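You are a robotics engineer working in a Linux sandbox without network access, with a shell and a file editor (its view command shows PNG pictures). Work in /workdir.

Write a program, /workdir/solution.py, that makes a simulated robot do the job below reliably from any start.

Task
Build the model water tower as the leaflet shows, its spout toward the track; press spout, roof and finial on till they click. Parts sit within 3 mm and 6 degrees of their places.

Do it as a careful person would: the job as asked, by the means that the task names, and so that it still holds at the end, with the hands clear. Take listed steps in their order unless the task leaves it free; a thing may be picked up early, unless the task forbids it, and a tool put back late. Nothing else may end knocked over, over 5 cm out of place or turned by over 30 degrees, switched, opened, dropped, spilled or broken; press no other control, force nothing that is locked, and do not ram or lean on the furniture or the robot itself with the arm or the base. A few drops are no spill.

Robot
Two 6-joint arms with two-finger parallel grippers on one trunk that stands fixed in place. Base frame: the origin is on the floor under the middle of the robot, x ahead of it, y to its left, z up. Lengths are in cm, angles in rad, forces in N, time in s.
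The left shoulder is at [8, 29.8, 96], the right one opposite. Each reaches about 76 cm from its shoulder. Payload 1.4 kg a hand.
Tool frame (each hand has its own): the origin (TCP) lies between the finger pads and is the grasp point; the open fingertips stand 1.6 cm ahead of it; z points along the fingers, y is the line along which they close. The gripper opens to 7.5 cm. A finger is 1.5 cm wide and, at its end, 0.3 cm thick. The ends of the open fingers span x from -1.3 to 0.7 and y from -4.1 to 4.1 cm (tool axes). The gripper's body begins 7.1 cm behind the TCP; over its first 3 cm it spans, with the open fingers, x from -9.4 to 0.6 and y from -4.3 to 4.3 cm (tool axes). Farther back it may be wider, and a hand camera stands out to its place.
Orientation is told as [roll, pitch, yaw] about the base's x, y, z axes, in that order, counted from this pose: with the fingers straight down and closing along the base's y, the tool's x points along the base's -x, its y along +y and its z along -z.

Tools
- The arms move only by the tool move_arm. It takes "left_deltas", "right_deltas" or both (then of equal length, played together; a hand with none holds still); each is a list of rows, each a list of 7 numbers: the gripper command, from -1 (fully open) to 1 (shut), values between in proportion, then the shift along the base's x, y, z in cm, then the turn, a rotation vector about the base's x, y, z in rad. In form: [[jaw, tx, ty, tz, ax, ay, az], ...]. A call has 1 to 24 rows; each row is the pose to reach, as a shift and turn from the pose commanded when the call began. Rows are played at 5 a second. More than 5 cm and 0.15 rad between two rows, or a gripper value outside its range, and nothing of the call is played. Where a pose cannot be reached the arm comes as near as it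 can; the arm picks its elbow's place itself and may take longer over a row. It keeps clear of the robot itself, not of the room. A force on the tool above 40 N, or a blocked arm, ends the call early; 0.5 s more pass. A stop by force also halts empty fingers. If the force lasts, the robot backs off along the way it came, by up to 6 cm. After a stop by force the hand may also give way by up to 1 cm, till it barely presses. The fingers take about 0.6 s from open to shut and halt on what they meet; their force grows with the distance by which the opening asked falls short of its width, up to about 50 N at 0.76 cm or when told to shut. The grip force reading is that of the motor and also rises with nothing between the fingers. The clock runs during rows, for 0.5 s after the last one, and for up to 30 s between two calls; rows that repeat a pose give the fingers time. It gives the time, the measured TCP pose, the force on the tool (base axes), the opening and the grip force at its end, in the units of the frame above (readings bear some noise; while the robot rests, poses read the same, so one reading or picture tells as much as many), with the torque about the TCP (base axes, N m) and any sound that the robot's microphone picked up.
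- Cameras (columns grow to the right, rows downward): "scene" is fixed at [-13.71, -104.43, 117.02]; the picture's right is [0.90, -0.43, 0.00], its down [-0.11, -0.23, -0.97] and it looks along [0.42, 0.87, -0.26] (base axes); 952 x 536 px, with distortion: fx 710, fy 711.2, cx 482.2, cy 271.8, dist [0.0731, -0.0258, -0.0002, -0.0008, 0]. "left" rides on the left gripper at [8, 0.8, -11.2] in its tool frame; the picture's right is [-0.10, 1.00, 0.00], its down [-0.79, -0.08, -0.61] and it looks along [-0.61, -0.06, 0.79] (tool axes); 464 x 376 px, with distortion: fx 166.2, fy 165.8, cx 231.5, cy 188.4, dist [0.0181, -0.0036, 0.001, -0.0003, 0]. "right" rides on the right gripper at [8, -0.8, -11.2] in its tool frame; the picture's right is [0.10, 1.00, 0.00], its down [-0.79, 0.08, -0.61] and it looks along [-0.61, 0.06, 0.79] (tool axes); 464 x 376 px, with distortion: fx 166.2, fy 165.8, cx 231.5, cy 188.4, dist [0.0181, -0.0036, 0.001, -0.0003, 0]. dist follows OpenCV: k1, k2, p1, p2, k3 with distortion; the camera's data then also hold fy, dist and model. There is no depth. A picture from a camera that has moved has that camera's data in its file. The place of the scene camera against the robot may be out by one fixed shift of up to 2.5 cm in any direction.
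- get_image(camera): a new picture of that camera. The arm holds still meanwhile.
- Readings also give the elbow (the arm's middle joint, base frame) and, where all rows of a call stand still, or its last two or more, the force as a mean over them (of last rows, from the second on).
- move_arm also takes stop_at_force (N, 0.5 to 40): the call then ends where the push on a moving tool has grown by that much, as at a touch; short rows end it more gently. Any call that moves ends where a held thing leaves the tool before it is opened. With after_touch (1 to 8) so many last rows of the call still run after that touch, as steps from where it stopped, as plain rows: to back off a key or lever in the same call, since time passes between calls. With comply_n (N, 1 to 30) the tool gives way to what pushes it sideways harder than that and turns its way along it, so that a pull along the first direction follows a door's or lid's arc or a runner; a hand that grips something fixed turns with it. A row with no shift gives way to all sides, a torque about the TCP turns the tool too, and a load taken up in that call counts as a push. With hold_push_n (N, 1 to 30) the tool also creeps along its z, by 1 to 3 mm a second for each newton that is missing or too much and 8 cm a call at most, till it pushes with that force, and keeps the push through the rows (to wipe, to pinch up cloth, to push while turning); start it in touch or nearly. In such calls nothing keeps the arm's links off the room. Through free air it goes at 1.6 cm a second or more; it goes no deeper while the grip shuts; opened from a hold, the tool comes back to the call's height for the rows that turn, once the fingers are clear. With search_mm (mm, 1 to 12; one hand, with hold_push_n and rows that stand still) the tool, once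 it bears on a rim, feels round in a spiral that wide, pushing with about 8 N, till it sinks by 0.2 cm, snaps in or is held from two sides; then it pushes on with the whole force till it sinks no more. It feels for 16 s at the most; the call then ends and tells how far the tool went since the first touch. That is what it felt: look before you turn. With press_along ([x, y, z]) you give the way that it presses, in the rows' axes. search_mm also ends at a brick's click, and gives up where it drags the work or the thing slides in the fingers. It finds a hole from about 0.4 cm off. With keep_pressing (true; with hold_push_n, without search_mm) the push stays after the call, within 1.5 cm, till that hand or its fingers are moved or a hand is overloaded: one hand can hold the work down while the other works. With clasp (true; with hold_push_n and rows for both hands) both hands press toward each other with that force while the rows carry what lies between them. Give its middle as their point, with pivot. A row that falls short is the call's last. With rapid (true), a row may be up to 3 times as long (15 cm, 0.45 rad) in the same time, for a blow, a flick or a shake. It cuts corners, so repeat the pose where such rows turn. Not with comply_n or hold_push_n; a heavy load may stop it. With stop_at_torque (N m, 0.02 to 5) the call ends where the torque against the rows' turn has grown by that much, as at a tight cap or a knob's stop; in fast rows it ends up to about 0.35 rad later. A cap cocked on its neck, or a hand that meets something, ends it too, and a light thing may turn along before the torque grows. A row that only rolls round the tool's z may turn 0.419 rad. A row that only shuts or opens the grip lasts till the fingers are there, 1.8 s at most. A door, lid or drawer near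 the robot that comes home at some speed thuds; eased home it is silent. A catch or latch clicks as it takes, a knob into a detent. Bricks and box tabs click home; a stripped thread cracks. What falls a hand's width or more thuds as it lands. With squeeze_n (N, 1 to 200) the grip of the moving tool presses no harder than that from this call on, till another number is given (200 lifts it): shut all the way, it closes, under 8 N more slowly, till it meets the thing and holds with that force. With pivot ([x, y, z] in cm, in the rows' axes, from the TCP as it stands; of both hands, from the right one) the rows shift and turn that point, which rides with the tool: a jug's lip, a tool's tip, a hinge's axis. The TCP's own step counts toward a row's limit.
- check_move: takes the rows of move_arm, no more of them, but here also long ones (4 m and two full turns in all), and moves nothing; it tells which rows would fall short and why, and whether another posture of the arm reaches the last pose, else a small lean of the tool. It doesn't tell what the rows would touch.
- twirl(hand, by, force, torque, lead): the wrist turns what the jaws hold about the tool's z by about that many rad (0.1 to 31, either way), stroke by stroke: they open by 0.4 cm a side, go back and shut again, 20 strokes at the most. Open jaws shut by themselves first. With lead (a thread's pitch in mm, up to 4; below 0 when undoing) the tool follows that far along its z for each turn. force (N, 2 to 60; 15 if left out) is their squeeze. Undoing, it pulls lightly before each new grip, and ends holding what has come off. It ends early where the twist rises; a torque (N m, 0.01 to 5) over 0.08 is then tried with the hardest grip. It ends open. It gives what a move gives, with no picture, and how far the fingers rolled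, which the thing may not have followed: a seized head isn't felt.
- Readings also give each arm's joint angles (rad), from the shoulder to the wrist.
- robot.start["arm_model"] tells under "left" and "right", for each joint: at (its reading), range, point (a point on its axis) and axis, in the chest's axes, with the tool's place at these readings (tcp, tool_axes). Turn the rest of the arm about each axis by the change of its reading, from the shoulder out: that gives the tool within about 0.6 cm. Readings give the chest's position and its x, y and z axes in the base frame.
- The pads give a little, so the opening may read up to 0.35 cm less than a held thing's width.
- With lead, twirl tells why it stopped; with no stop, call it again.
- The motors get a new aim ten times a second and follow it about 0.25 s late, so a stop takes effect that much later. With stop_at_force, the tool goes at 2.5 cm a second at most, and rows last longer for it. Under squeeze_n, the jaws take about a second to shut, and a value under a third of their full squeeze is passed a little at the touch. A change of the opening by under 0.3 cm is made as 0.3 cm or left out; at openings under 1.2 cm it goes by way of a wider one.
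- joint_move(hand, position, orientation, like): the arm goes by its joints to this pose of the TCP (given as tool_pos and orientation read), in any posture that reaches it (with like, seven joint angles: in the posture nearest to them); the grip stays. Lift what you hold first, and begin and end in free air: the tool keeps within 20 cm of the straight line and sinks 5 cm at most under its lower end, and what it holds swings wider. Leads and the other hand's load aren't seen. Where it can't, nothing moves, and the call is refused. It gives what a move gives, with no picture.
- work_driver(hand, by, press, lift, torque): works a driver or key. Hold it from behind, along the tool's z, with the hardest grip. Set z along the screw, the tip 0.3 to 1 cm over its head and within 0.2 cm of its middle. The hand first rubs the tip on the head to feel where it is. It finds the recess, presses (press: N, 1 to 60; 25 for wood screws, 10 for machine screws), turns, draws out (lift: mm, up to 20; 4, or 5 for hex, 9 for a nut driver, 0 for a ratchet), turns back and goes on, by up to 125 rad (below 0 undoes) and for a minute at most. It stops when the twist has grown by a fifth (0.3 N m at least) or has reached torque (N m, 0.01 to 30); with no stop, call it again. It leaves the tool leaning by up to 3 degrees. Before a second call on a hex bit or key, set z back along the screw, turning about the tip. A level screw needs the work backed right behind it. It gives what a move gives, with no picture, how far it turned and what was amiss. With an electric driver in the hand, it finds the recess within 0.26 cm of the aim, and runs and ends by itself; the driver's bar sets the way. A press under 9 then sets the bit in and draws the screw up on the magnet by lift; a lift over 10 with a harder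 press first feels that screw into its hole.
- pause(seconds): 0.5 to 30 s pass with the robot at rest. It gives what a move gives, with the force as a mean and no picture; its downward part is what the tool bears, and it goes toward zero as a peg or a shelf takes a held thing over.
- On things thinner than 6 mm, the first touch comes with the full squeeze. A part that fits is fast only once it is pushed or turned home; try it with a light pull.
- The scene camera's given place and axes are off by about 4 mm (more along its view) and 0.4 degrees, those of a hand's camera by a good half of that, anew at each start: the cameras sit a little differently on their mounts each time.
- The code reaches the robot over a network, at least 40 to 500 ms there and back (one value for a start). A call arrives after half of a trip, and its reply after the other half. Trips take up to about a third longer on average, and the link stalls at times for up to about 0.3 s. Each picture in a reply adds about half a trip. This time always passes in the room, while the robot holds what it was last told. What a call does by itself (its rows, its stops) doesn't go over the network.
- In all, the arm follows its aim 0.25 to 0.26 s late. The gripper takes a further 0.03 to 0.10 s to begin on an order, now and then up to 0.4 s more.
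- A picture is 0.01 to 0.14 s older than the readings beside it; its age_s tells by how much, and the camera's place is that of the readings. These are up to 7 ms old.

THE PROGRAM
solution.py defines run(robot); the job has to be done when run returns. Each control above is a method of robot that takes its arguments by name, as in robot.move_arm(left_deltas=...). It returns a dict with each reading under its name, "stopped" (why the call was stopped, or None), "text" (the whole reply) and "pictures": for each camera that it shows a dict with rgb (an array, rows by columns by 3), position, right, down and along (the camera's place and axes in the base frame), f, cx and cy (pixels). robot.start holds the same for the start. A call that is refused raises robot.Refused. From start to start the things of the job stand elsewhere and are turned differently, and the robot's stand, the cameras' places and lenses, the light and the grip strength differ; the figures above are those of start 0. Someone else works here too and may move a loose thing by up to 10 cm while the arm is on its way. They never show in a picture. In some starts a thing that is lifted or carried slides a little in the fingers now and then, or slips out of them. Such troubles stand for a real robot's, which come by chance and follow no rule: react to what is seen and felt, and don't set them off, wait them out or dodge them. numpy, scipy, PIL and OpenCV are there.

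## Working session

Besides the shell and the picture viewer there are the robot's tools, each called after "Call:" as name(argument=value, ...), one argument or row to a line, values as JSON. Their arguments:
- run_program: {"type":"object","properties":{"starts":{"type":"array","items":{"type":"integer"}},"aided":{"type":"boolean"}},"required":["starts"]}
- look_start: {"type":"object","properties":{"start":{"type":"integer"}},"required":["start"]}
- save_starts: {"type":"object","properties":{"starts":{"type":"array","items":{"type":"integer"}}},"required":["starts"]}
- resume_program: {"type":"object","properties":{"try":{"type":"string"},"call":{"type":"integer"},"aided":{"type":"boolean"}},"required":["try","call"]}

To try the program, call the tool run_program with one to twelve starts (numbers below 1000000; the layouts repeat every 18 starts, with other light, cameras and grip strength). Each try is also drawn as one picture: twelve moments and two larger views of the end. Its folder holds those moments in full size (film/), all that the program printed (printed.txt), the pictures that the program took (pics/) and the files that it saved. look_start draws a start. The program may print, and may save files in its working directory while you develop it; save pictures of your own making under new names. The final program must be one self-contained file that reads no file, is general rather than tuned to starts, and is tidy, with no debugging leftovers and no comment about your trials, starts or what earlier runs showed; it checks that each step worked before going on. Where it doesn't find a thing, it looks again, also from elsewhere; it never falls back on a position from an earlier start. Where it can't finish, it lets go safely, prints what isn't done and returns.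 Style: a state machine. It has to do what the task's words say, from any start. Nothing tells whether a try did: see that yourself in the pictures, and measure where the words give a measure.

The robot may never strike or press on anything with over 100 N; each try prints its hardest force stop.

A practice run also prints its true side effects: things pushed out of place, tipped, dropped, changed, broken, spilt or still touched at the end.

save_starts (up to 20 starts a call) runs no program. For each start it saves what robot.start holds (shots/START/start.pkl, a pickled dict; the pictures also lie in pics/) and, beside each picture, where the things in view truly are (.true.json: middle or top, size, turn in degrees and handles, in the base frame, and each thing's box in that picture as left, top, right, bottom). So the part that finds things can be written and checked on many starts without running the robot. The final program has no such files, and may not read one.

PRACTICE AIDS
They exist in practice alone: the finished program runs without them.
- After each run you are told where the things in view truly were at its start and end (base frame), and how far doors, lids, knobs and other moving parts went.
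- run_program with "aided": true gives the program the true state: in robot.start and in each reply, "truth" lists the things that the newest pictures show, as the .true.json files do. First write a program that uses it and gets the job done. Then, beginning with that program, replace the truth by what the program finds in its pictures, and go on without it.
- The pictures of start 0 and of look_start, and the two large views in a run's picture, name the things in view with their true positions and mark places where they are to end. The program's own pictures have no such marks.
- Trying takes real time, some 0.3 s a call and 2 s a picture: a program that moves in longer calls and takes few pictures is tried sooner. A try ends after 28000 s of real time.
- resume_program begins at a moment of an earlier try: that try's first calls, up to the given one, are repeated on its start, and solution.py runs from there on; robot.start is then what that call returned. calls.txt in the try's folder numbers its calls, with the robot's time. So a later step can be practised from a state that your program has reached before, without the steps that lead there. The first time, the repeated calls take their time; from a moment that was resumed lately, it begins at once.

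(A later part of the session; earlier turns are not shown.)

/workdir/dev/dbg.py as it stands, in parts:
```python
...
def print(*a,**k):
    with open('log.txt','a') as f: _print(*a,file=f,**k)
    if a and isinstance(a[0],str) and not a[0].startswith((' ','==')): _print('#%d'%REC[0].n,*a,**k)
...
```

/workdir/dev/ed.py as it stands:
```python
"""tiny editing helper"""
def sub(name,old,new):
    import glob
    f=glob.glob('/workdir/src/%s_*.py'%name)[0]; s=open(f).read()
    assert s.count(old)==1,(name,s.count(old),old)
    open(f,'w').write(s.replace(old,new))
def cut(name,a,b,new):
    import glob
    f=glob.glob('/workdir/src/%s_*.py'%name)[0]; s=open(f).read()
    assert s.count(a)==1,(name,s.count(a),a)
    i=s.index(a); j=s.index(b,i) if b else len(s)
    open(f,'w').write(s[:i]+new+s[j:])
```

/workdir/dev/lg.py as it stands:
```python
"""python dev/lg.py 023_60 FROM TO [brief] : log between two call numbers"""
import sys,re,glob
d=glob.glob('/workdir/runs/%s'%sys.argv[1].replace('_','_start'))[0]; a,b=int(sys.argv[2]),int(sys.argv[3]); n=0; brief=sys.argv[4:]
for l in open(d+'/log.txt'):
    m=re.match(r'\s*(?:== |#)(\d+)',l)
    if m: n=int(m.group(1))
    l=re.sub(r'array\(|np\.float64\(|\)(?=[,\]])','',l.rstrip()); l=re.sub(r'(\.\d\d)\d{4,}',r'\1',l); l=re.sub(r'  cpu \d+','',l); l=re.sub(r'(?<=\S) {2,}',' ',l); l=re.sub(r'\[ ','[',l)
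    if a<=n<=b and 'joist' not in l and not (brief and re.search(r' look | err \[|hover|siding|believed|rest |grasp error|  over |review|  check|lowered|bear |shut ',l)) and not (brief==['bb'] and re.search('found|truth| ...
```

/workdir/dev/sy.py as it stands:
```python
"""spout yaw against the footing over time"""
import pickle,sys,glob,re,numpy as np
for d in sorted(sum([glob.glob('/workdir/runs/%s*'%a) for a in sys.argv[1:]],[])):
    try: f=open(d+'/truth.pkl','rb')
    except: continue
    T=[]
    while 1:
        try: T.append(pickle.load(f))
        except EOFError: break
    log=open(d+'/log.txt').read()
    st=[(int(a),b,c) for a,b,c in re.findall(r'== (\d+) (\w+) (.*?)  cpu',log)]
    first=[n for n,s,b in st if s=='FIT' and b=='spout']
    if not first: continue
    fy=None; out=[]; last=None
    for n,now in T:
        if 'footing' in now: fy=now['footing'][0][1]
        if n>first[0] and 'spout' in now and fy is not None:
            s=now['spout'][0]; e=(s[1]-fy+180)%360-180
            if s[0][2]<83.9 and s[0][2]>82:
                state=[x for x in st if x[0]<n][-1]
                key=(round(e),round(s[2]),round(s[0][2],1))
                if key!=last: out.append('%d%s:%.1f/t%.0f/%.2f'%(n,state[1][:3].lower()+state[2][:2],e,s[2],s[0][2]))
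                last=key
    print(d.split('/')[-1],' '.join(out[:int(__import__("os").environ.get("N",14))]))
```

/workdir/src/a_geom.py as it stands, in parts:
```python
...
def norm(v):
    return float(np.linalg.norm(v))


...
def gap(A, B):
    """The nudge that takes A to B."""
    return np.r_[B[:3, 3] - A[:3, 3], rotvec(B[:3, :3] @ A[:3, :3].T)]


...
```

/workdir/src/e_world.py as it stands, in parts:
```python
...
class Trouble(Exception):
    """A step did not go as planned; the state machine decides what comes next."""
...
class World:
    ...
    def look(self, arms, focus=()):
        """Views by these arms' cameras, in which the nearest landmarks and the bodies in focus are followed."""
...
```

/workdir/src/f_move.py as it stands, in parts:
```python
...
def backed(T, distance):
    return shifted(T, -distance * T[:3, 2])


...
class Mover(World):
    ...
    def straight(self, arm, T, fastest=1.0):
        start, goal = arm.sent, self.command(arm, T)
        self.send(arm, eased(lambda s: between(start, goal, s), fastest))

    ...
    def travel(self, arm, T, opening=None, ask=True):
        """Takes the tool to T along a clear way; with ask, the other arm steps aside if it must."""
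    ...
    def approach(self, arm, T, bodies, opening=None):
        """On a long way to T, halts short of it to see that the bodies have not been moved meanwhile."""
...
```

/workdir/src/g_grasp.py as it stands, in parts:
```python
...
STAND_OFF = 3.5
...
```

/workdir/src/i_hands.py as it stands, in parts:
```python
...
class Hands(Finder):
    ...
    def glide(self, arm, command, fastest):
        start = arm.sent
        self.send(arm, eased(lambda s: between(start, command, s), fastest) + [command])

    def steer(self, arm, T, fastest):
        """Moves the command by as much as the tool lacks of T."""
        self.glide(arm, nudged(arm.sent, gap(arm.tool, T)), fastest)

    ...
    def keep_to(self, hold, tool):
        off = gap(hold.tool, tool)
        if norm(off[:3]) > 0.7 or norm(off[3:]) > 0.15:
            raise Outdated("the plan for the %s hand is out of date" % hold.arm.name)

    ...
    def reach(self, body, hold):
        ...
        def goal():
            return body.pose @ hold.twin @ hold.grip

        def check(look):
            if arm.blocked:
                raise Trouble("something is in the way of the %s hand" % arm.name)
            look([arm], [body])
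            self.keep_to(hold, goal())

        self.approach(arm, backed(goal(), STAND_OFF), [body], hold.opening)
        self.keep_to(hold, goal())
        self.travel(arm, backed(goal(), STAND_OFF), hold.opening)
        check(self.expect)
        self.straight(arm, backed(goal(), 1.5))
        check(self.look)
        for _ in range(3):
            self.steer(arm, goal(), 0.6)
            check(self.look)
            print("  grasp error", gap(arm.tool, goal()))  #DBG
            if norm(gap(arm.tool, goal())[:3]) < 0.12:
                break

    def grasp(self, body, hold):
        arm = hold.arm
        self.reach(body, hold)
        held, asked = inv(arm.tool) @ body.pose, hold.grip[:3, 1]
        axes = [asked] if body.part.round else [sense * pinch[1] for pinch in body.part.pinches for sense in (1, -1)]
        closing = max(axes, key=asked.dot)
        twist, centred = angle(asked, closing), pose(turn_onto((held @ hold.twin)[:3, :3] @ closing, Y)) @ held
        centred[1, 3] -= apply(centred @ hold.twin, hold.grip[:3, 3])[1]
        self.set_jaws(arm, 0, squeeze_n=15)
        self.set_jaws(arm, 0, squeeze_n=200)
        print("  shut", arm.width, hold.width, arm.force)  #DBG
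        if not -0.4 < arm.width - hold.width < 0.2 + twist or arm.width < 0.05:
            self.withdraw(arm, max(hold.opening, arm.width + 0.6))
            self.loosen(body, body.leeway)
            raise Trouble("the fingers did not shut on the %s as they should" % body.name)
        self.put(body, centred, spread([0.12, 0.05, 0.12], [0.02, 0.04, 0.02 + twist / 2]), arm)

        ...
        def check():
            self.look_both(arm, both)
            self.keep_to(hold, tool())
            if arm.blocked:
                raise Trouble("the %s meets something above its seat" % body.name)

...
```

View /workdir/m.png

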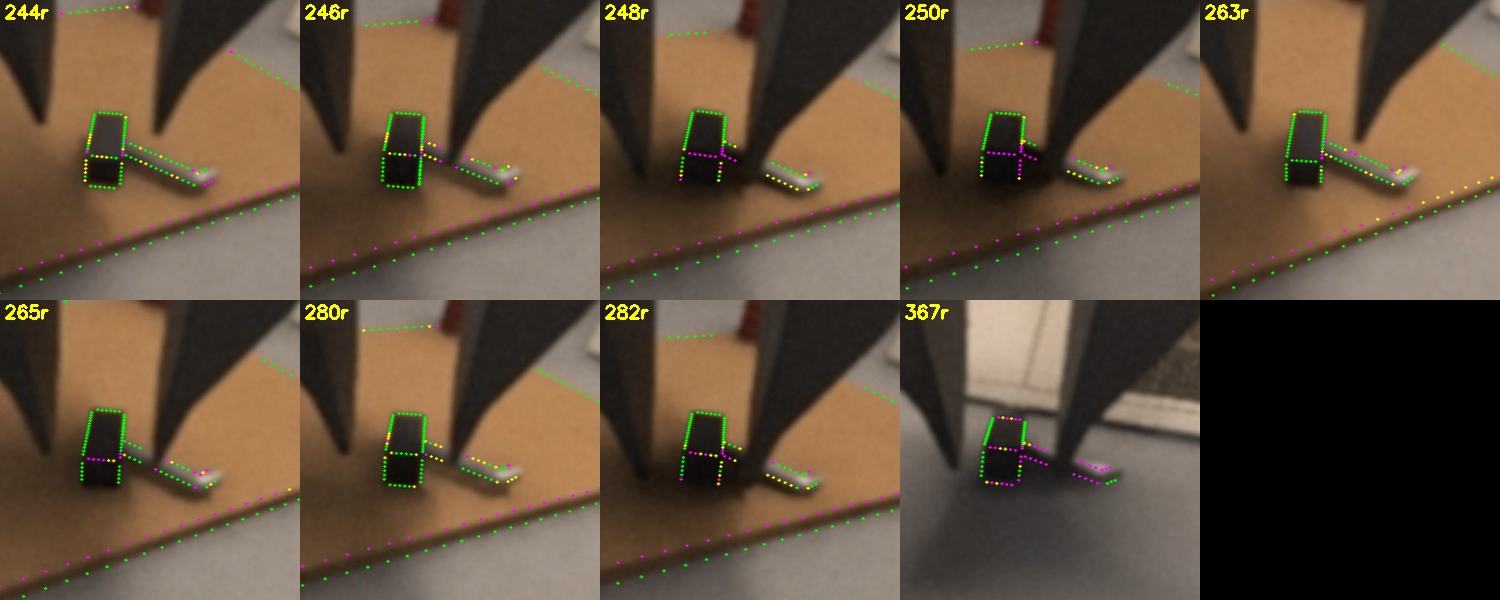

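```bash
cd /workdir && python dev/lg.py 039_115 300 446 | grep -v "found\|believed" | cut -c1-170 | head -120
```

```text
   #301 look l tan[0.70/115] foo[0.81/89] spout[0.48/66]
         spout err [0.23 0.14 -0.03] y14 t90
  grasp error [0.018 0.063 0.096 0.001 -0.001 0.002]
  shut 1.04 1.15 [-0.5 0.3 0.3]
   #305 look l tan[0.71/127] foo[0.81/84] spout[0.59/56]
         spout err [0.19 0.13 -0.09] y203 t90
== 305 PLAN spout
   plan [('left', [37.1, 19.1, 77. ], [0.13, 0.16, -0.98], 1.04, None, ('left', [50.8, -0.3, 74. ], [0.17, 0.11, -0.98], 1.04, 1.64, ('right', [50.5, -0.4, 73.9], [0.35, 
== 305 SET_DOWN spout
   #309 look l foo[0.76/65] tre[0.73/151] spout[0.59/58]
         spout err [0.01 -0.1 -0.29] y63 t90
   #311 look l foo[0.84/62] tre[0.77/169] spout[0.53/59]
         spout err [0. -0.12 -0.18] y89 t89
  lowered [0.004 -0.023 0.24 ] [-1.3 0.7 1.4] [0.041 -0.006 -0.154 -0.001 -0.001 -0.003]
== 316 CHOOSE spout
      truth [53. -0.8 72.6] (-79.0, 90) est [52.826 -0.927 72.47 ] 128 90
== 316 INSPECT spout
   #321 look r foo[0.43/65] tre[0.67/96]
   #325 look r foo[0.49/214 s13]
      rest spout [0. -0. 0.192 0.022 0.015 0. ] 5.30
== 325 PLAN spout
      truth [53. -0.8 72.6] (-79.0, 90) est [52.94 -0.833 72.55 ] 128 90
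   plan [('right', [50.8, -0.2, 73.9], [0.28, 0.14, -0.95], 1.15, 1.75, ('right', [33. , -1.7, 84.1], [-0.38, 0.87, -0.31], 1.15, 1.75] 6.68
== 325 TAKE spout
   #327 look r foo[0.69/86] tre[0.75/10] spout[0.64/47]
         ('spout', 1, 3.5, 47, 0.57, 0.64, 0.33, 'TAKEN') spout err [0.26 0.11 -0.16] y-13 t90
   #329 look r foo[0.72/103] tre[0.85/7] spout[0.56/46]
         spout err [0.29 0.13 -0.19] y-13 t90
      miss [-0.171 -0.028 0.396 0.005 0.005 -0.007]
   #331 look r foo[0.81/85] spout[!0.36/47]
         spout err [0.29 0.13 -0.09] y7 t90
  grasp error [0.052 -0.004 -0.341 -0.001 -0.006 0.002]
      miss [-0.163 -0.103 0.657 0.005 0.006 -0.002]
take: something is in the way of the right hand
== 332 RECOVER spout
== 336 CHOOSE spout
      truth [53.1 -0.8 72.6] (-78.0, 90) est [53.22 -0.754 72.407] 91 89
== 336 INSPECT spout
   #338 look r foo[0.58/39] tre[0.61/107]
   #342 look r foo[0.52/99]
      rest spout [-0. -0.001 0.166 0.032 -0.002 0. ] 9.20
== 342 PLAN spout
      truth [53.1 -0.8 72.6] (-78.0, 90) est [53.128 -0.797 72.523] 89 89
   plan [('right', [50.7, -0.4, 73.8], [0.43, 0.23, -0.87], 1.15, 2.84, ('right', [33. , -1.6, 84.4], [-0.35, 0.79, -0.5 ], 1.15, 2.15] 9.79
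== 342 TAKE spout
   #345 look r foo[0.65/98] tre[0.83/9] spout[0.57/45]
         ('spout', 1, 4.1, 46, 0.5, 0.57, 0.42, 'TAKEN') spout err [0.38 0.15 -0.17] y-12 t90
   #347 look r foo[0.77/93] spout[0.52/46]
         spout err [0.41 0.17 -0.19] y-12 t90
      miss [-0.342 -0.151 0.394 0.004 0.011 0. ]
   #349 look r foo[0.76/80] spout[0.50/47]
         ('spout', 1, 7.0, 43, 0.37, 0.5, 0.29, 'TAKEN') spout err [0.27 0.04 -0.31] y8 t90
take: the plan for the right hand is out of date
== 349 RECOVER spout
== 352 CHOOSE spout
      truth [53.2 -0.9 72.6] (-76.0, 90) est [53.301 -0.839 72.184] -122 98
== 352 INSPECT spout
   #356 look r foo[0.40/64] tre[0.66/90]
   #360 look r foo[0.54/101]
      rest spout [-0. -0.001 0.141 0.031 -0.005 -0. ] 3.96
== 360 PLAN spout
      truth [53.2 -0.9 72.6] (-76.0, 90) est [53.32 -0.883 72.559] 88 89
   plan [('right', [50.8, -0.7, 73.7], [0.49, 0.31, -0.82], 1.15, 2.84, ('right', [32.9, -1.5, 84.6], [-0.33, 0.74, -0.59], 1.15, 2.15] 11.60
== 360 TAKE spout
   #363 look r foo[0.59/94] tre[0.75/10] spout[0.51/44]
         spout err [0.29 0.05 -0.02] y-10 t90
   #365 look r foo[0.72/92] spout[0.59/43]
         ('spout', 1, 4.2, 42, 0.48, 0.59, 0.17, 'TAKEN') spout err [0.33 0.13 -0.26] y-10 t90
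      miss [-0.054 -0.137 0.359 -0.008 0.003 -0. ]
   #367 look r foo[0.68/80] spout[!0.36/41]
         spout err [0.23 0.03 -0.17] y11 t90
  grasp error [-0.093 0.149 -0.303 0.009 -0. 0.004]
      miss [-0.011 -0.215 0.591 -0.009 0.005 -0.005]
take: something is in the way of the right hand
== 368 RECOVER spout
== 371 CHOOSE spout
      truth [53.5 -0.8 72.6] (-74.0, 90) est [53.421 -0.842 72.326] -45 89
== 371 INSPECT spout
   #375 look r foo[0.79/31] tre[0.74/98]
         ('footing', 1, 4.4, 29, 0.64, 0.79, 0.26, 'TAKEN')
   #378 look r foo[0.48/88]
      rest spout [0.001 -0.001 0.271 -0.037 -0.037 -0. ] 25.09
== 378 PLAN spout
      truth [53.5 -0.8 72.6] (-74.0, 90) est [53.528 -0.786 72.304] -45 89
   plan [('right', [51.4, -0.5, 73.8], [0.22, 0.21, -0.95], 1.15, 2.84, ('right', [51.4, -0.5, 73.8], [0.22, 0.21, -0.95], 1.15, 2.84] inf
== 378 TAKE spout
   #380 look r foo[0.73/119] spout[0.58/46]
         ('spout', 1, 4.2, 46, 0.51, 0.58, 0.2, 'TAKEN') spout err [0.35 0.02 -0.29] y-8 t90
   #382 look r foo[0.75/103] spout[0.53/49]
         spout err [0.33 -0. -0.22] y-8 t90
      miss [-0.092 -0.136 0.459 -0.002 0.004 0.001]
   #384 look r foo[0.73/100] spout[0.45/48]
         spout err [0.3 -0.03 -0.09] y12 t90
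  grasp error [0.041 0.031 -0.415 0.022 0.009 -0.006]
      miss [-0.023 -0.387 0.753 -0.019 -0.005 0.002]
take: something is in the way of the right hand
== 385 RECOVER spout
== 389 CHOOSE spout
      truth [53.6 -0.8 72.6] (-73.0, 90) est [53.666 -0.714 72.402] 16 89
== 389 INSPECT spout
   #391 look r foo[0.53/26] tre[0.75/92]
   #394 look r foo[0.53/105]
      rest spout [-0. -0. 0.148 0.009 -0.017 0. ] 5.20
== 394 PLAN spout
      truth [53.6 -0.8 72.6] (-73.0, 90) est [53.616 -0.733 72.532] 42 89
   plan [('right', [51.4, -0.4, 73.9], [0.24, 0.17, -0.96], 1.15, 2.15, ('right', [33. , -1.6, 84.2], [-0.38, 0.87, -0.31], 1.15, 1.75] 14.55
== 394 TAKE spout
   #396 look r foo[0.73/110] spout[0.56/49]
         spout err [0.17 -0.05 -0.06] y-7 t90
   #398 look r foo[0.79/102] spout[0.54/46]
         spout err [0.18 -0.05 -0.06] y-7 t90
      miss [-0.219 -0.047 0.376 0.002 0.006 0.004]
   #400 look r foo[0.83/89] spout[!0.36/47]
         spout err [0.18 0.05 0.04] y13 t90
  grasp error [0.018 0.034 -0.242 0.001 -0.004 0. ]
      miss [-0.217 -0.091 0.558 0. 0.011 0.004]
take: something is in the way of the right hand
== 401 RECOVER spout
== 405 CHOOSE spout
      truth [53.7 -0.9 72.6] (-72.0, 90) est [53.648 -0.745 72.54 ] 55 89
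```

```bash
cd /workdir/dev && python - <<'E'
from ed import *
cut('i','''        def check(look):
            if arm.blocked:''','''    def grasp(self''','''        def check(look):
            """Gives how far the tool is from the goal; none, if it is nearly there and a touch holds it back."""
            touches = arm.blocked
            if touches:
                self.glide(arm, arm.read, 0.5)
            look([arm], [body])
            self.keep_to(hold, goal())
            away = norm(gap(arm.tool, goal())[:3])
            if touches and away > 0.8:
                raise Trouble("something is in the way of the %s hand" % arm.name)
            return 0 if touches else away

        self.approach(arm, backed(goal(), STAND_OFF), [body], hold.opening)
        self.keep_to(hold, goal())
        self.travel(arm, backed(goal(), STAND_OFF), hold.opening)
        check(self.expect)
        self.straight(arm, backed(goal(), 1.5))
        check(self.look)
        for _ in range(3):
            self.steer(arm, goal(), 0.6)
            away = check(self.look)  #DBG
            print("  grasp error", gap(arm.tool, goal()))  #DBG
            if away < 0.12:
                break

''')
sub('i','''            away = check(self.look)  #DBG
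            print("  grasp error", gap(arm.tool, goal()))  #DBG
            if away < 0.12:
                break
''','''            if check(self.look) < 0.12:
                break
        print("  grasp error", gap(arm.tool, goal()))  #DBG
''')
E
cd ..; python dev/lg.py 039_110 245 262 | cut -c1-200; python dev/lg.py 039_110 488 520 | cut -c1-200; python dev/lg.py 039_110 636 660 | cut -c1-250;  python dev/lg.py 039_124 515 560 | cut -c1-200; python dev/lg.py 039_124 612 650 | cut -c1-200; grep -h askew runs/039*/log.txt; N=30 python dev/sy.py 039 | sed 's/[0-9]*fitsp[^ ]* //g' | cut -c1-200
```

```text
   #246 look r tan[0.73/132] foo[0.61/94] spout[0.51/54]
         spout err [-0.05 0.07 -0.01] y116 t90
   #248 look r tan[0.73/150] foo[0.61/109] spout[0.51/58]
         spout err [-0.04 0.07 -0.01] y116 t90
   #250 look r tan[0.70/150] foo[0.62/129] spout[0.53/63]
         spout err [-0.03 0.06 -0. ] y116 t90
  grasp error [-0.101 -0.017 0.028 -0.003 0.005 -0.003]
  shut 1.03 1.15 [2.5 2.5 0.3]
   #254 look r tan[0.69/148] foo[0.62/102] spout[0.57/56]
         spout err [-0.06 0.01 -0.25] y229 t87
== 254 PLAN spout
   plan [('right', [38.1, 14.9, 76.8], [-0.11, 0.18, -0.98], 1.03, None, ('right', [38.3, -9.1, 84. ], [0.2 , 0.96, -0.2 ], 1.03, 1.63] 2.82
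== 254 FIT spout
   #257 look r foo[!0.02/15] atform[0.66/122] spout[0.67/56]
         spout err [0.12 0.17 0.08] y2 t3
fit: the footing is not where it was
== 257 RECOVER spout
== 257 SURVEY spout
      review footing 0.91/124 0.80/127 0.84/126 0.71/171
      review trestle rack 0.82/160 0.64/197 0.79/207 0.71/172
      review tank rack 0.81/93 0.70/146 0.75/157 0.88/56
      review leaflet 0.65/89 0.83/60 0.90/35 0.67/44
      review ladder 0.54/104 0.75/12 0.57/93 0.47/30
      review platform 0.69/107 0.57/25 0.67/59 0.77/26
      review bent 0.15/6! 0.67/7 0.44/23 0.41/15
      review bent 0.41/4! 0.48/7 0.79/17 0.00/0!
      review frost casing 0.00/0! 0.00/0! 0.57/15 0.00/0!
      review tank 0.75/91 0.76/61 0.79/57 0.87/44
      review roof 0.65/59 0.62/40 0.66/49 0.65/21
      review finial 0.61/21 0.49/13 0.56/11 0.00/0!
   #488 look r foo[0.80/168] tan[0.88/23] atform[0.65/48] tank[0.51/39]
         ('tank', 1, 9.6, 88, 0.69, 0.7, 0.16, 'TAKEN') tank err [-0.06 0.06 0.11] y-27 t0
  lean -0.01
== 491 CHECK roof
   #492 look l foo[0.75/223] tre[0.83/74] atform[0.54/57] tank[0.84/68] roof[0.79/59]
   #493 look r foo[0.81/162] tre[0.84/65] atform[0.63/45] tank[0.61/19] roof[0.77/54]
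         roof err [-0.07 0.02 -0.09] y4 t0
  check [-0.006 -0.098 -0.015 -0.009 0.002 -0. ] lean -0.01
== 493 CHOOSE roof
      truth [42.2 -8.8 87.2] (-99.0, 0) est [42.185 -8.651 87.106] -178 0
== 493 INSPECT finial
   #495 TRUE MOVE finial [54.3 24.7 72.6] [50.9 31.5 72.6] -52.0 90
   #495 look l tan[0.75/128]
   #498 look l tan[0.83/99]
      believed (-24, 'finial', [54.477, 24.674, 72.747], [-0.614, -0.789, 0.011], '0.03/31! 0.02/29!')
      NOT found -13 finial [51.181 24.11 72.526] [0.835 -0.549 0.033] 0.05/20! 0.08/22!
      NOT found -14 finial [50.852 24.289 72.483] [-0.998 0.045 -0.053] 0.09/23! 0.07/24!
inspect: the finial is not where it was
== 498 RECOVER finial
== 498 SURVEY finial
      review footing 0.81/86 0.64/196 0.90/162 0.87/94
      review trestle rack 0.76/166 0.00/0! 0.69/178 0.73/128
      review tank rack 0.76/163 0.80/148 0.76/166 0.84/53
      review leaflet 0.75/84 0.67/83 0.88/88 0.72/59
      review ladder 0.44/96 0.00/0! 0.00/0! 0.00/0!
      review platform 0.50/68 0.76/42 0.69/70 0.00/0!
      review bent 0.50/7 0.53/8 0.50/34 0.00/0!
      review bent 0.77/8 0.00/0! 0.66/22 0.74/20
      review tank 0.61/50 0.79/42 0.80/63 0.00/0!
      review roof 0.84/63 0.73/48 0.80/74 0.00/0!
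      review spout 0.50/56 0.63/32 0.57/47 0.60/2!
      review frost casing 0.29/2! 0.00/0! 0.85/6 0.00/0!
      found 20 finial [51.271 31.639 72.534] [-0.78 -0.626 0.005] 0.63/14 0.71/15 0.62/16
      found 11 finial [51.606 31.903 72.891] [0.732 0.674 -0.095] 0.49/13 0.49/15 0.43/14
== 518 CHOOSE finial
      truth [50.9 31.5 72.6] (-52.0, 90) est [51.271 31.639 72.534] -51 90
== 518 CHECK roof
   #519 look r foo[0.64/199] tan[0.86/53] atform[0.76/37] tank[0.81/40] roof[0.78/46]
         roof err [-0.02 0.02 -0.09] y4 t0
  check [0.027 -0.015 0.034 -0.002 0.001 -0. ] lean 0.05
   #636 look r tre[0.72/202] foo[0.91/132] ladder[0.63/73]
         ladder err [-0.19 -0.2 0.05] y13 t0
   #638 look r tre[0.71/203] foo[0.92/114] ladder[0.55/84]
         ladder err [-0.19 -0.2 0.05] y13 t0
   #640 look r tre[0.73/200] foo[0.94/100] ladder[0.60/96]
         ladder err [-0.19 -0.19 0.05] y13 t0
  grasp error [-0.016 0.023 -0.033 -0.001 -0.003 0.002]
  shut 1.54 1.7 [2.8 -0.8 0.9]
   #644 look r tre[0.72/200] foo[0.93/119] ladder[0.65/96]
         ladder err [-0.11 -0.21 -0.11] y13 t0
== 644 PLAN ladder
plan: there is no way to move the ladder
== 644 RECOVER ladder
== 644 CHOOSE ladder
== 644 EXAMINE ladder
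   #646 look r tre[0.72/251] foo[0.74/34]
   #649 look l foo[0.76/136] tre[0.75/237]
   FELL SHORT left [1.189 1.232 0.924 -0.144 2.196 -1.69 ] [-1.942 -0.581 -0.279 0.012 -0.018 0.015] _width: 1.54
right_grasp_force: 51.9
right_joint angles: [-0.019, 0.016, 0.0, 1.728, 1.398, 1.611, -0.054]
right_elbow: [8.4, -30.0, 122.38]
left joints allow a turn about the tool's z of: [0.349, 0.0]
chest position: [-0.0, 0.01, 96.0]
chest axes: [[1.0, 0.0, 0.0], [0.0, 1.0, 0.0], [0.0, 0.0, 1.0]]
      believed 58 ladder [28.449 -31.139 93.569] [-0.103 -0.003 -0.995] 0.61/70 0.77/75
      found 58 ladder [28.449 -31.139 93.569] [-0.103 -0.003 -0.995] 0.61/70 0.77/75
      found 29 ladder [28.808 -31.054 95.214] [-0.095 -0.018 -0.995] 0.40/80! 0.71/75
== 653 PLAN ladder
   plan [('right', [29.1, -31.1, 100. ], [0. , -0.01, -1. ], 1.54, None, ('right', [45.8, -9.4, 86.1], [0.1 , -0.03, -0.99], 1.54, 3.24] 1.03
== 653 FIT ladder
   #517 look l tan[0.68/154] foo[!0.40/11]
      believed (39, 'finial', [27.007, 30.251, 72.761], [-0.848, -0.529, 0.011], '0.61/32 0.67/33')
      found 41 finial [27.024 30.222 72.709] [-0.848 -0.528 0.041] 0.64/33 0.68/33
      found 39 finial [27.007 30.251 72.761] [-0.848 -0.529 0.011] 0.61/32 0.67/33
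      rest finial [-0. 0.001 -0.113 -0.104 -0.078 -0. ] 2.42
== 517 PLAN finial
      truth [27.4 30.5 72.6] (-58.0, 90) est [27. 30.251 72.68 ] -58 90
   plan [('left', [27. , 30.3, 73.9], [0.03, -0.06, -1. ], 2.36, 4.06, ('left', [45.9, 0. , 73.8], [0.04, 0.05, -1. ], 2.36, 4.06, ('right', [46.2, -0.2, 73.8], [0.04, 0.05, -1. ], 1.3, 2.3, ('right',
== 517 TAKE finial
   #520 look l tan[0.74/171] finial[0.47/26]
         finial err [-0.1 0.06 0.09] y-56 t90
   #522 look l tan[0.69/149] finial[0.43/28]
         finial err [-0.11 0.06 0.09] y-56 t90
   #524 look l tan[0.61/131] finial[0.63/30]
         ('finial', 1, 3.0, 30, 0.53, 0.63, 0.26, 'TAKEN') finial err [-0.17 0.21 0.23] y-56 t90
  grasp error [-0.043 0.092 0.184 0.014 -0.02 0.01 ]
   #526 look l tan[0.64/137] finial[0.72/31]
         finial err [-0.18 0.22 0.27] y-56 t90
  grasp error [-0.089 0.074 0.05 0.002 -0.009 0.008]
   #528 look l tan[0.64/140] finial[0.55/30]
         finial err [-0.2 0.24 0.3 ] y-56 t90
  grasp error [0.174 0.026 -0.009 -0.001 -0.001 0.001]
  shut 1.32 2.36 [-0.4 -0.1 5.5]
   #531 TRUE MOVE finial [27.1 30.4 72.6] [27.6 30.1 72.6] -64.0 90
take: the fingers did not shut on the finial as they should
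== 532 RECOVER finial
== 532 CHOOSE finial
      truth [27.6 30.1 72.6] (-64.0, 90) est [26.923 30.423 72.9 ] -58 91
== 532 CHECK roof
   #533 look l roof[0.69/15]
   #534 look r foo[0.76/150] tre[0.81/24] atform[0.51/35] tank[0.85/51] roof[0.71/66]
         roof err [0.07 0.03 -0.12] y-59 t0
  check [0.009 0.04 0.039 -0.003 0.002 0. ] lean 0.03
== 534 CHOOSE roof
      truth [31. 11.9 87.2] (-61.0, 0) est [30.79 11.61 87.088] 133 0
== 534 INSPECT finial
   #537 look l tan[0.86/48] foo[0.82/31]
   #541 look l tan[0.62/157]
      believed (40, 'finial', [27.231, 29.861, 72.719], [-0.901, -0.433, 0.018], '0.71/34 0.61/31')
      found 40 finial [27.231 29.861 72.719] [-0.901 -0.433 0.018] 0.71/34 0.61/31
      found 40 finial [27.233 29.835 72.702] [-0.9 -0.433 0.044] 0.63/31 0.66/34
      rest finial [-0.001 0.001 -0.07 -0.105 -0.07 -0. ] 0.83
== 541 PLAN finial
      truth [27.6 30.1 72.6] (-64.0, 90) est [27.225 29.864 72.659] -64 90
   plan [('left', [27.8, 30.3, 74.1], [-0.16, -0.15, -0.97], 1.3, 3.0, ('left', [38. , 27.5, 74.6], [0.01, -0.22, -0.98], 1.3, 3.0, ('left', [38.3, 26.6, 74.5], [-0.19, 0.37, -0.91], 1.3, 3.0, ('left'
== 541 TAKE finial
   #543 look l tan[0.79/56] foo[0.71/196 s11] finial[0.60/27]
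         finial err [-0.05 0.11 0.07] y-62 t90
   #545 look l tan[0.78/57] foo[0.72/184] finial[0.48/29]
         finial err [-0.07 0.09 0.07] y-62 t90
   #547 look l tan[0.73/56] foo[0.73/176] finial[0.56/32]
         finial err [-0.06 0.07 0.07] y-62 t90
  grasp error [-0.125 0.058 0.038 0.004 -0.001 -0. ]
   #549 look l tan[0.72/56] foo[0.73/175] finial[0.56/32]
         finial err [-0.06 0.06 0.07] y-62 t90
  grasp error [-0.103 0.069 0.049 0.004 0. 0. ]
   #551 look l tan[0.71/54] foo[0.75/175] finial[0.51/32]
         finial err [-0.05 0.06 0.08] y-62 t90
  grasp error [0.113 0.158 0.054 -0.004 0.002 0.006]
  shut 1.18 1.3 [-0.1 -0.3 0.3]
   #555 look l tan[0.84/47] foo[0.69/202] finial[!0.33/19]
         finial err [0.04 0.02 0.06] y-62 t90
== 555 EXAMINE finial
   #557 look l tan[0.75/67] foo[0.77/144]
   #612 look l tan[0.77/138]
   #615 look l tan[0.77/103] foo[0.70/162]
      believed (29, 'finial', [38.162, 26.959, 73.23 ], [0.947, 0.32 , 0.036], '0.51/33 0.65/34')
      found 29 finial [38.162 26.959 73.23 ] [0.947 0.32 0.036] 0.51/33 0.65/34
      found 26 finial [38.191 26.94 73.19 ] [0.952 0.297 0.072] 0.67/33 0.40/33
      rest finial [0.001 0. -0.004 -0.01 0.035 0. ] 2.83
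== 615 PLAN finial
      truth [38.4 27.2 73.2] (109.0, 90) est [38.146 26.955 73.226] 109 89
   plan [('left', [38.1, 27. , 74.4], [-0.26, -0.15, -0.95], 1.3, 2.3, ('left', [30.8, 12.8, 89.5], [-0.03, -0.95, -0.31], 1.3, 3.0] 6.11
== 615 TAKE finial
   #618 look l tan[0.72/138] foo[0.79/168] finial[0.75/25]
         finial err [0.03 0.09 0.02] y111 t90
   #620 look l tan[0.71/138] foo[0.83/149] finial[0.62/28]
         ('finial', 1, 3.1, 28, 0.49, 0.62, 0.24, 'TAKEN') finial err [-0.02 0.08 0.11] y111 t90
   #622 look l tan[0.74/137] foo[0.83/130] finial[0.44/31]
         finial err [-0.03 0.08 0.12] y111 t90
  grasp error [0.173 0.01 0.21 -0.001 0.006 -0.006]
   #624 look l tan[0.74/135] foo[0.82/132] finial[0.45/31]
         finial err [-0.05 0.08 0.16] y111 t90
  grasp error [-0.088 0.008 0.097 -0.003 0.01 -0.005]
   #626 look l tan[0.73/136] foo[0.81/136] finial[0.41/31]
         finial err [-0.06 0.08 0.18] y111 t90
  grasp error [-0.082 0.001 -0.011 -0.001 0.003 0.004]
  shut 1.18 1.3 [0.1 0.2 0.8]
   #630 look l tan[0.75/139] foo[0.81/163] finial[0.44/20]
         finial err [-0.06 0.03 0.03] y111 t90
== 630 PLAN finial
   plan [('left', [37.9, 27. , 77. ], [-0.2 , -0.13, -0.97], 1.18, None, ('left', [30.8, 12.8, 89.5], [-0.03, -0.95, -0.3 ], 1.18, 2.88] 1.95
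== 630 FIT finial
   #632 look l roof[0.58/69] finial[!0.31/20]
         finial err [-0.05 0.03 0.01] y13 t5
fit: the finial has slid in the fingers
== 632 RECOVER finial
== 632 CHOOSE finial
== 632 CHECK roof
   #633 look l tank[0.70/26] roof[0.58/66]
         roof err [0.08 -0.01 -0.13] y-59 t0
  check [0.004 0.035 0.03 -0.01 0.004 0. ] lean -0.03
   #636 look r foo[0.75/71 s12] tan[0.95/49] atform[0.66/68] tank[0.72/81] roof[0.73/72]
         roof err [0.08 0.04 -0.1 ] y-59 t0
  check [0.01 0.012 0.067 -0.008 0.003 0. ] lean 0.02
== 636 CHOOSE roof
      truth [31. 11.9 87.2] (-61.0, 0) est [30.799 11.637 87.093] 133 0
== 636 EXAMINE finial
   #638 look l
   #641 look r foo[0.65/192 s18] tan[0.72/80 s10]
   #643 look r foo[0.66/192] tan[0.71/78]
      believed 10 finial [30.938 14.884 94.942] [-0.971 0.006 -0.241] 0.30/22! 0.77/12 0.75/14
      found 661 finial [32.273 28.267 90.977] [0.879 0.133 -0.458] 0.00/0! 0.00/0! 0.00/0!
      found 10 finial [30.938 14.884 94.942] [-0.971 0.006 -0.241] 0.30/22! 0.77/12 0.75/14
== 643 PLAN finial
   plan [('left', [31. , 16. , 94.8], [-0.03, -0.95, -0.32], 1.18, None, ('left', [30.5, 12.8, 89.3], [0.22, -0.94, -0.24], 1.18, 2.88] 4.32
== 643 FIT finial
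   #647 look r foo[0.56/141 s13] tan[0.94/57] roof[0.81/71] finial[0.76/15]
   #648 look l roof[0.57/51] finial[!0.25/19]
         finial err [-0.06 0.13 0.2 ] y28 t1
   #650 look r foo[0.68/140 s14] tan[0.93/49] roof[0.81/66] finial[0.76/19]
     askew 0.064
     askew 0.019
     askew -0.025
     askew 0.005
     askew -0.042
     askew -0.016
     askew -0.032
039_start110 336relsp:0.0/t0/82.80 337relsp:4.0/t5/82.70 354presp:-2.0/t1/82.90 355presp:0.0/t6/82.60 363presp:-1.0/t5/82.70 366presp:-1.0/t0/82.80 383presp:-1.0/t1/82.90 384presp:0.0/t1/82.80 385pres
039_start111 364relsp:1.0/t2/82.80 365relsp:1.0/t0/82.80 381presp:1.0/t0/82.90 382presp:1.0/t1/82.80 383presp:1.0/t0/82.60 425fitta:1.0/t0/82.70 429relta:1.0/t0/82.60 472prero:1.0/t0/82.70 473prero:0.
039_start112 351relsp:-4.0/t6/82.70 362presp:-3.0/t5/82.70 363presp:-2.0/t5/82.60 364presp:-2.0/t0/82.60 408fitta:-3.0/t0/82.60 409fitta:-3.0/t0/82.70 410fitta:-3.0/t0/82.60 459prero:-3.0/t0/82.70 461
039_start123 384relsp:-2.0/t0/82.80 397presp:-2.0/t1/82.90 398presp:-2.0/t2/82.80 399presp:-2.0/t0/82.60 439fitta:-1.0/t0/82.60 526relro:-1.0/t1/82.70 529relro:-1.0/t2/82.80 532relro:-1.0/t2/82.70 535
039_start124 375relsp:-1.0/t6/82.70 389presp:1.0/t0/82.80 390presp:0.0/t0/82.60 433fitta:0.0/t1/82.70 440relta:0.0/t0/82.70 444relta:1.0/t0/82.60
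```

```bash
cd /workdir && ls && wc -l src/* && grep -n "def reach" -A45 src/i_hands.py
```

```text
dev
m.png
m1.png
m2.png
m3.png
m_casing.png
m_finial.png
m_roof.png
m_spout.png
pics
runs
shots
solution.py
src
src_bak1
src_bak2
src_bak3
src_bak4
src_bak5
src_bak6
src_bak7
src_bak8
src_bak9
start0
tmp
tt.py
      0 src/__pycache__
    182 src/a_geom.py
    179 src/b_shape.py
    264 src/c_view.py
    210 src/d_parts.py
    414 src/e_world.py
    300 src/f_move.py
    246 src/g_grasp.py
    326 src/h_find.py
      7 src/head.txt
    376 src/i_hands.py
    326 src/k_job.py
   2830 totalwc: src/__pycache__: Is a directory
```

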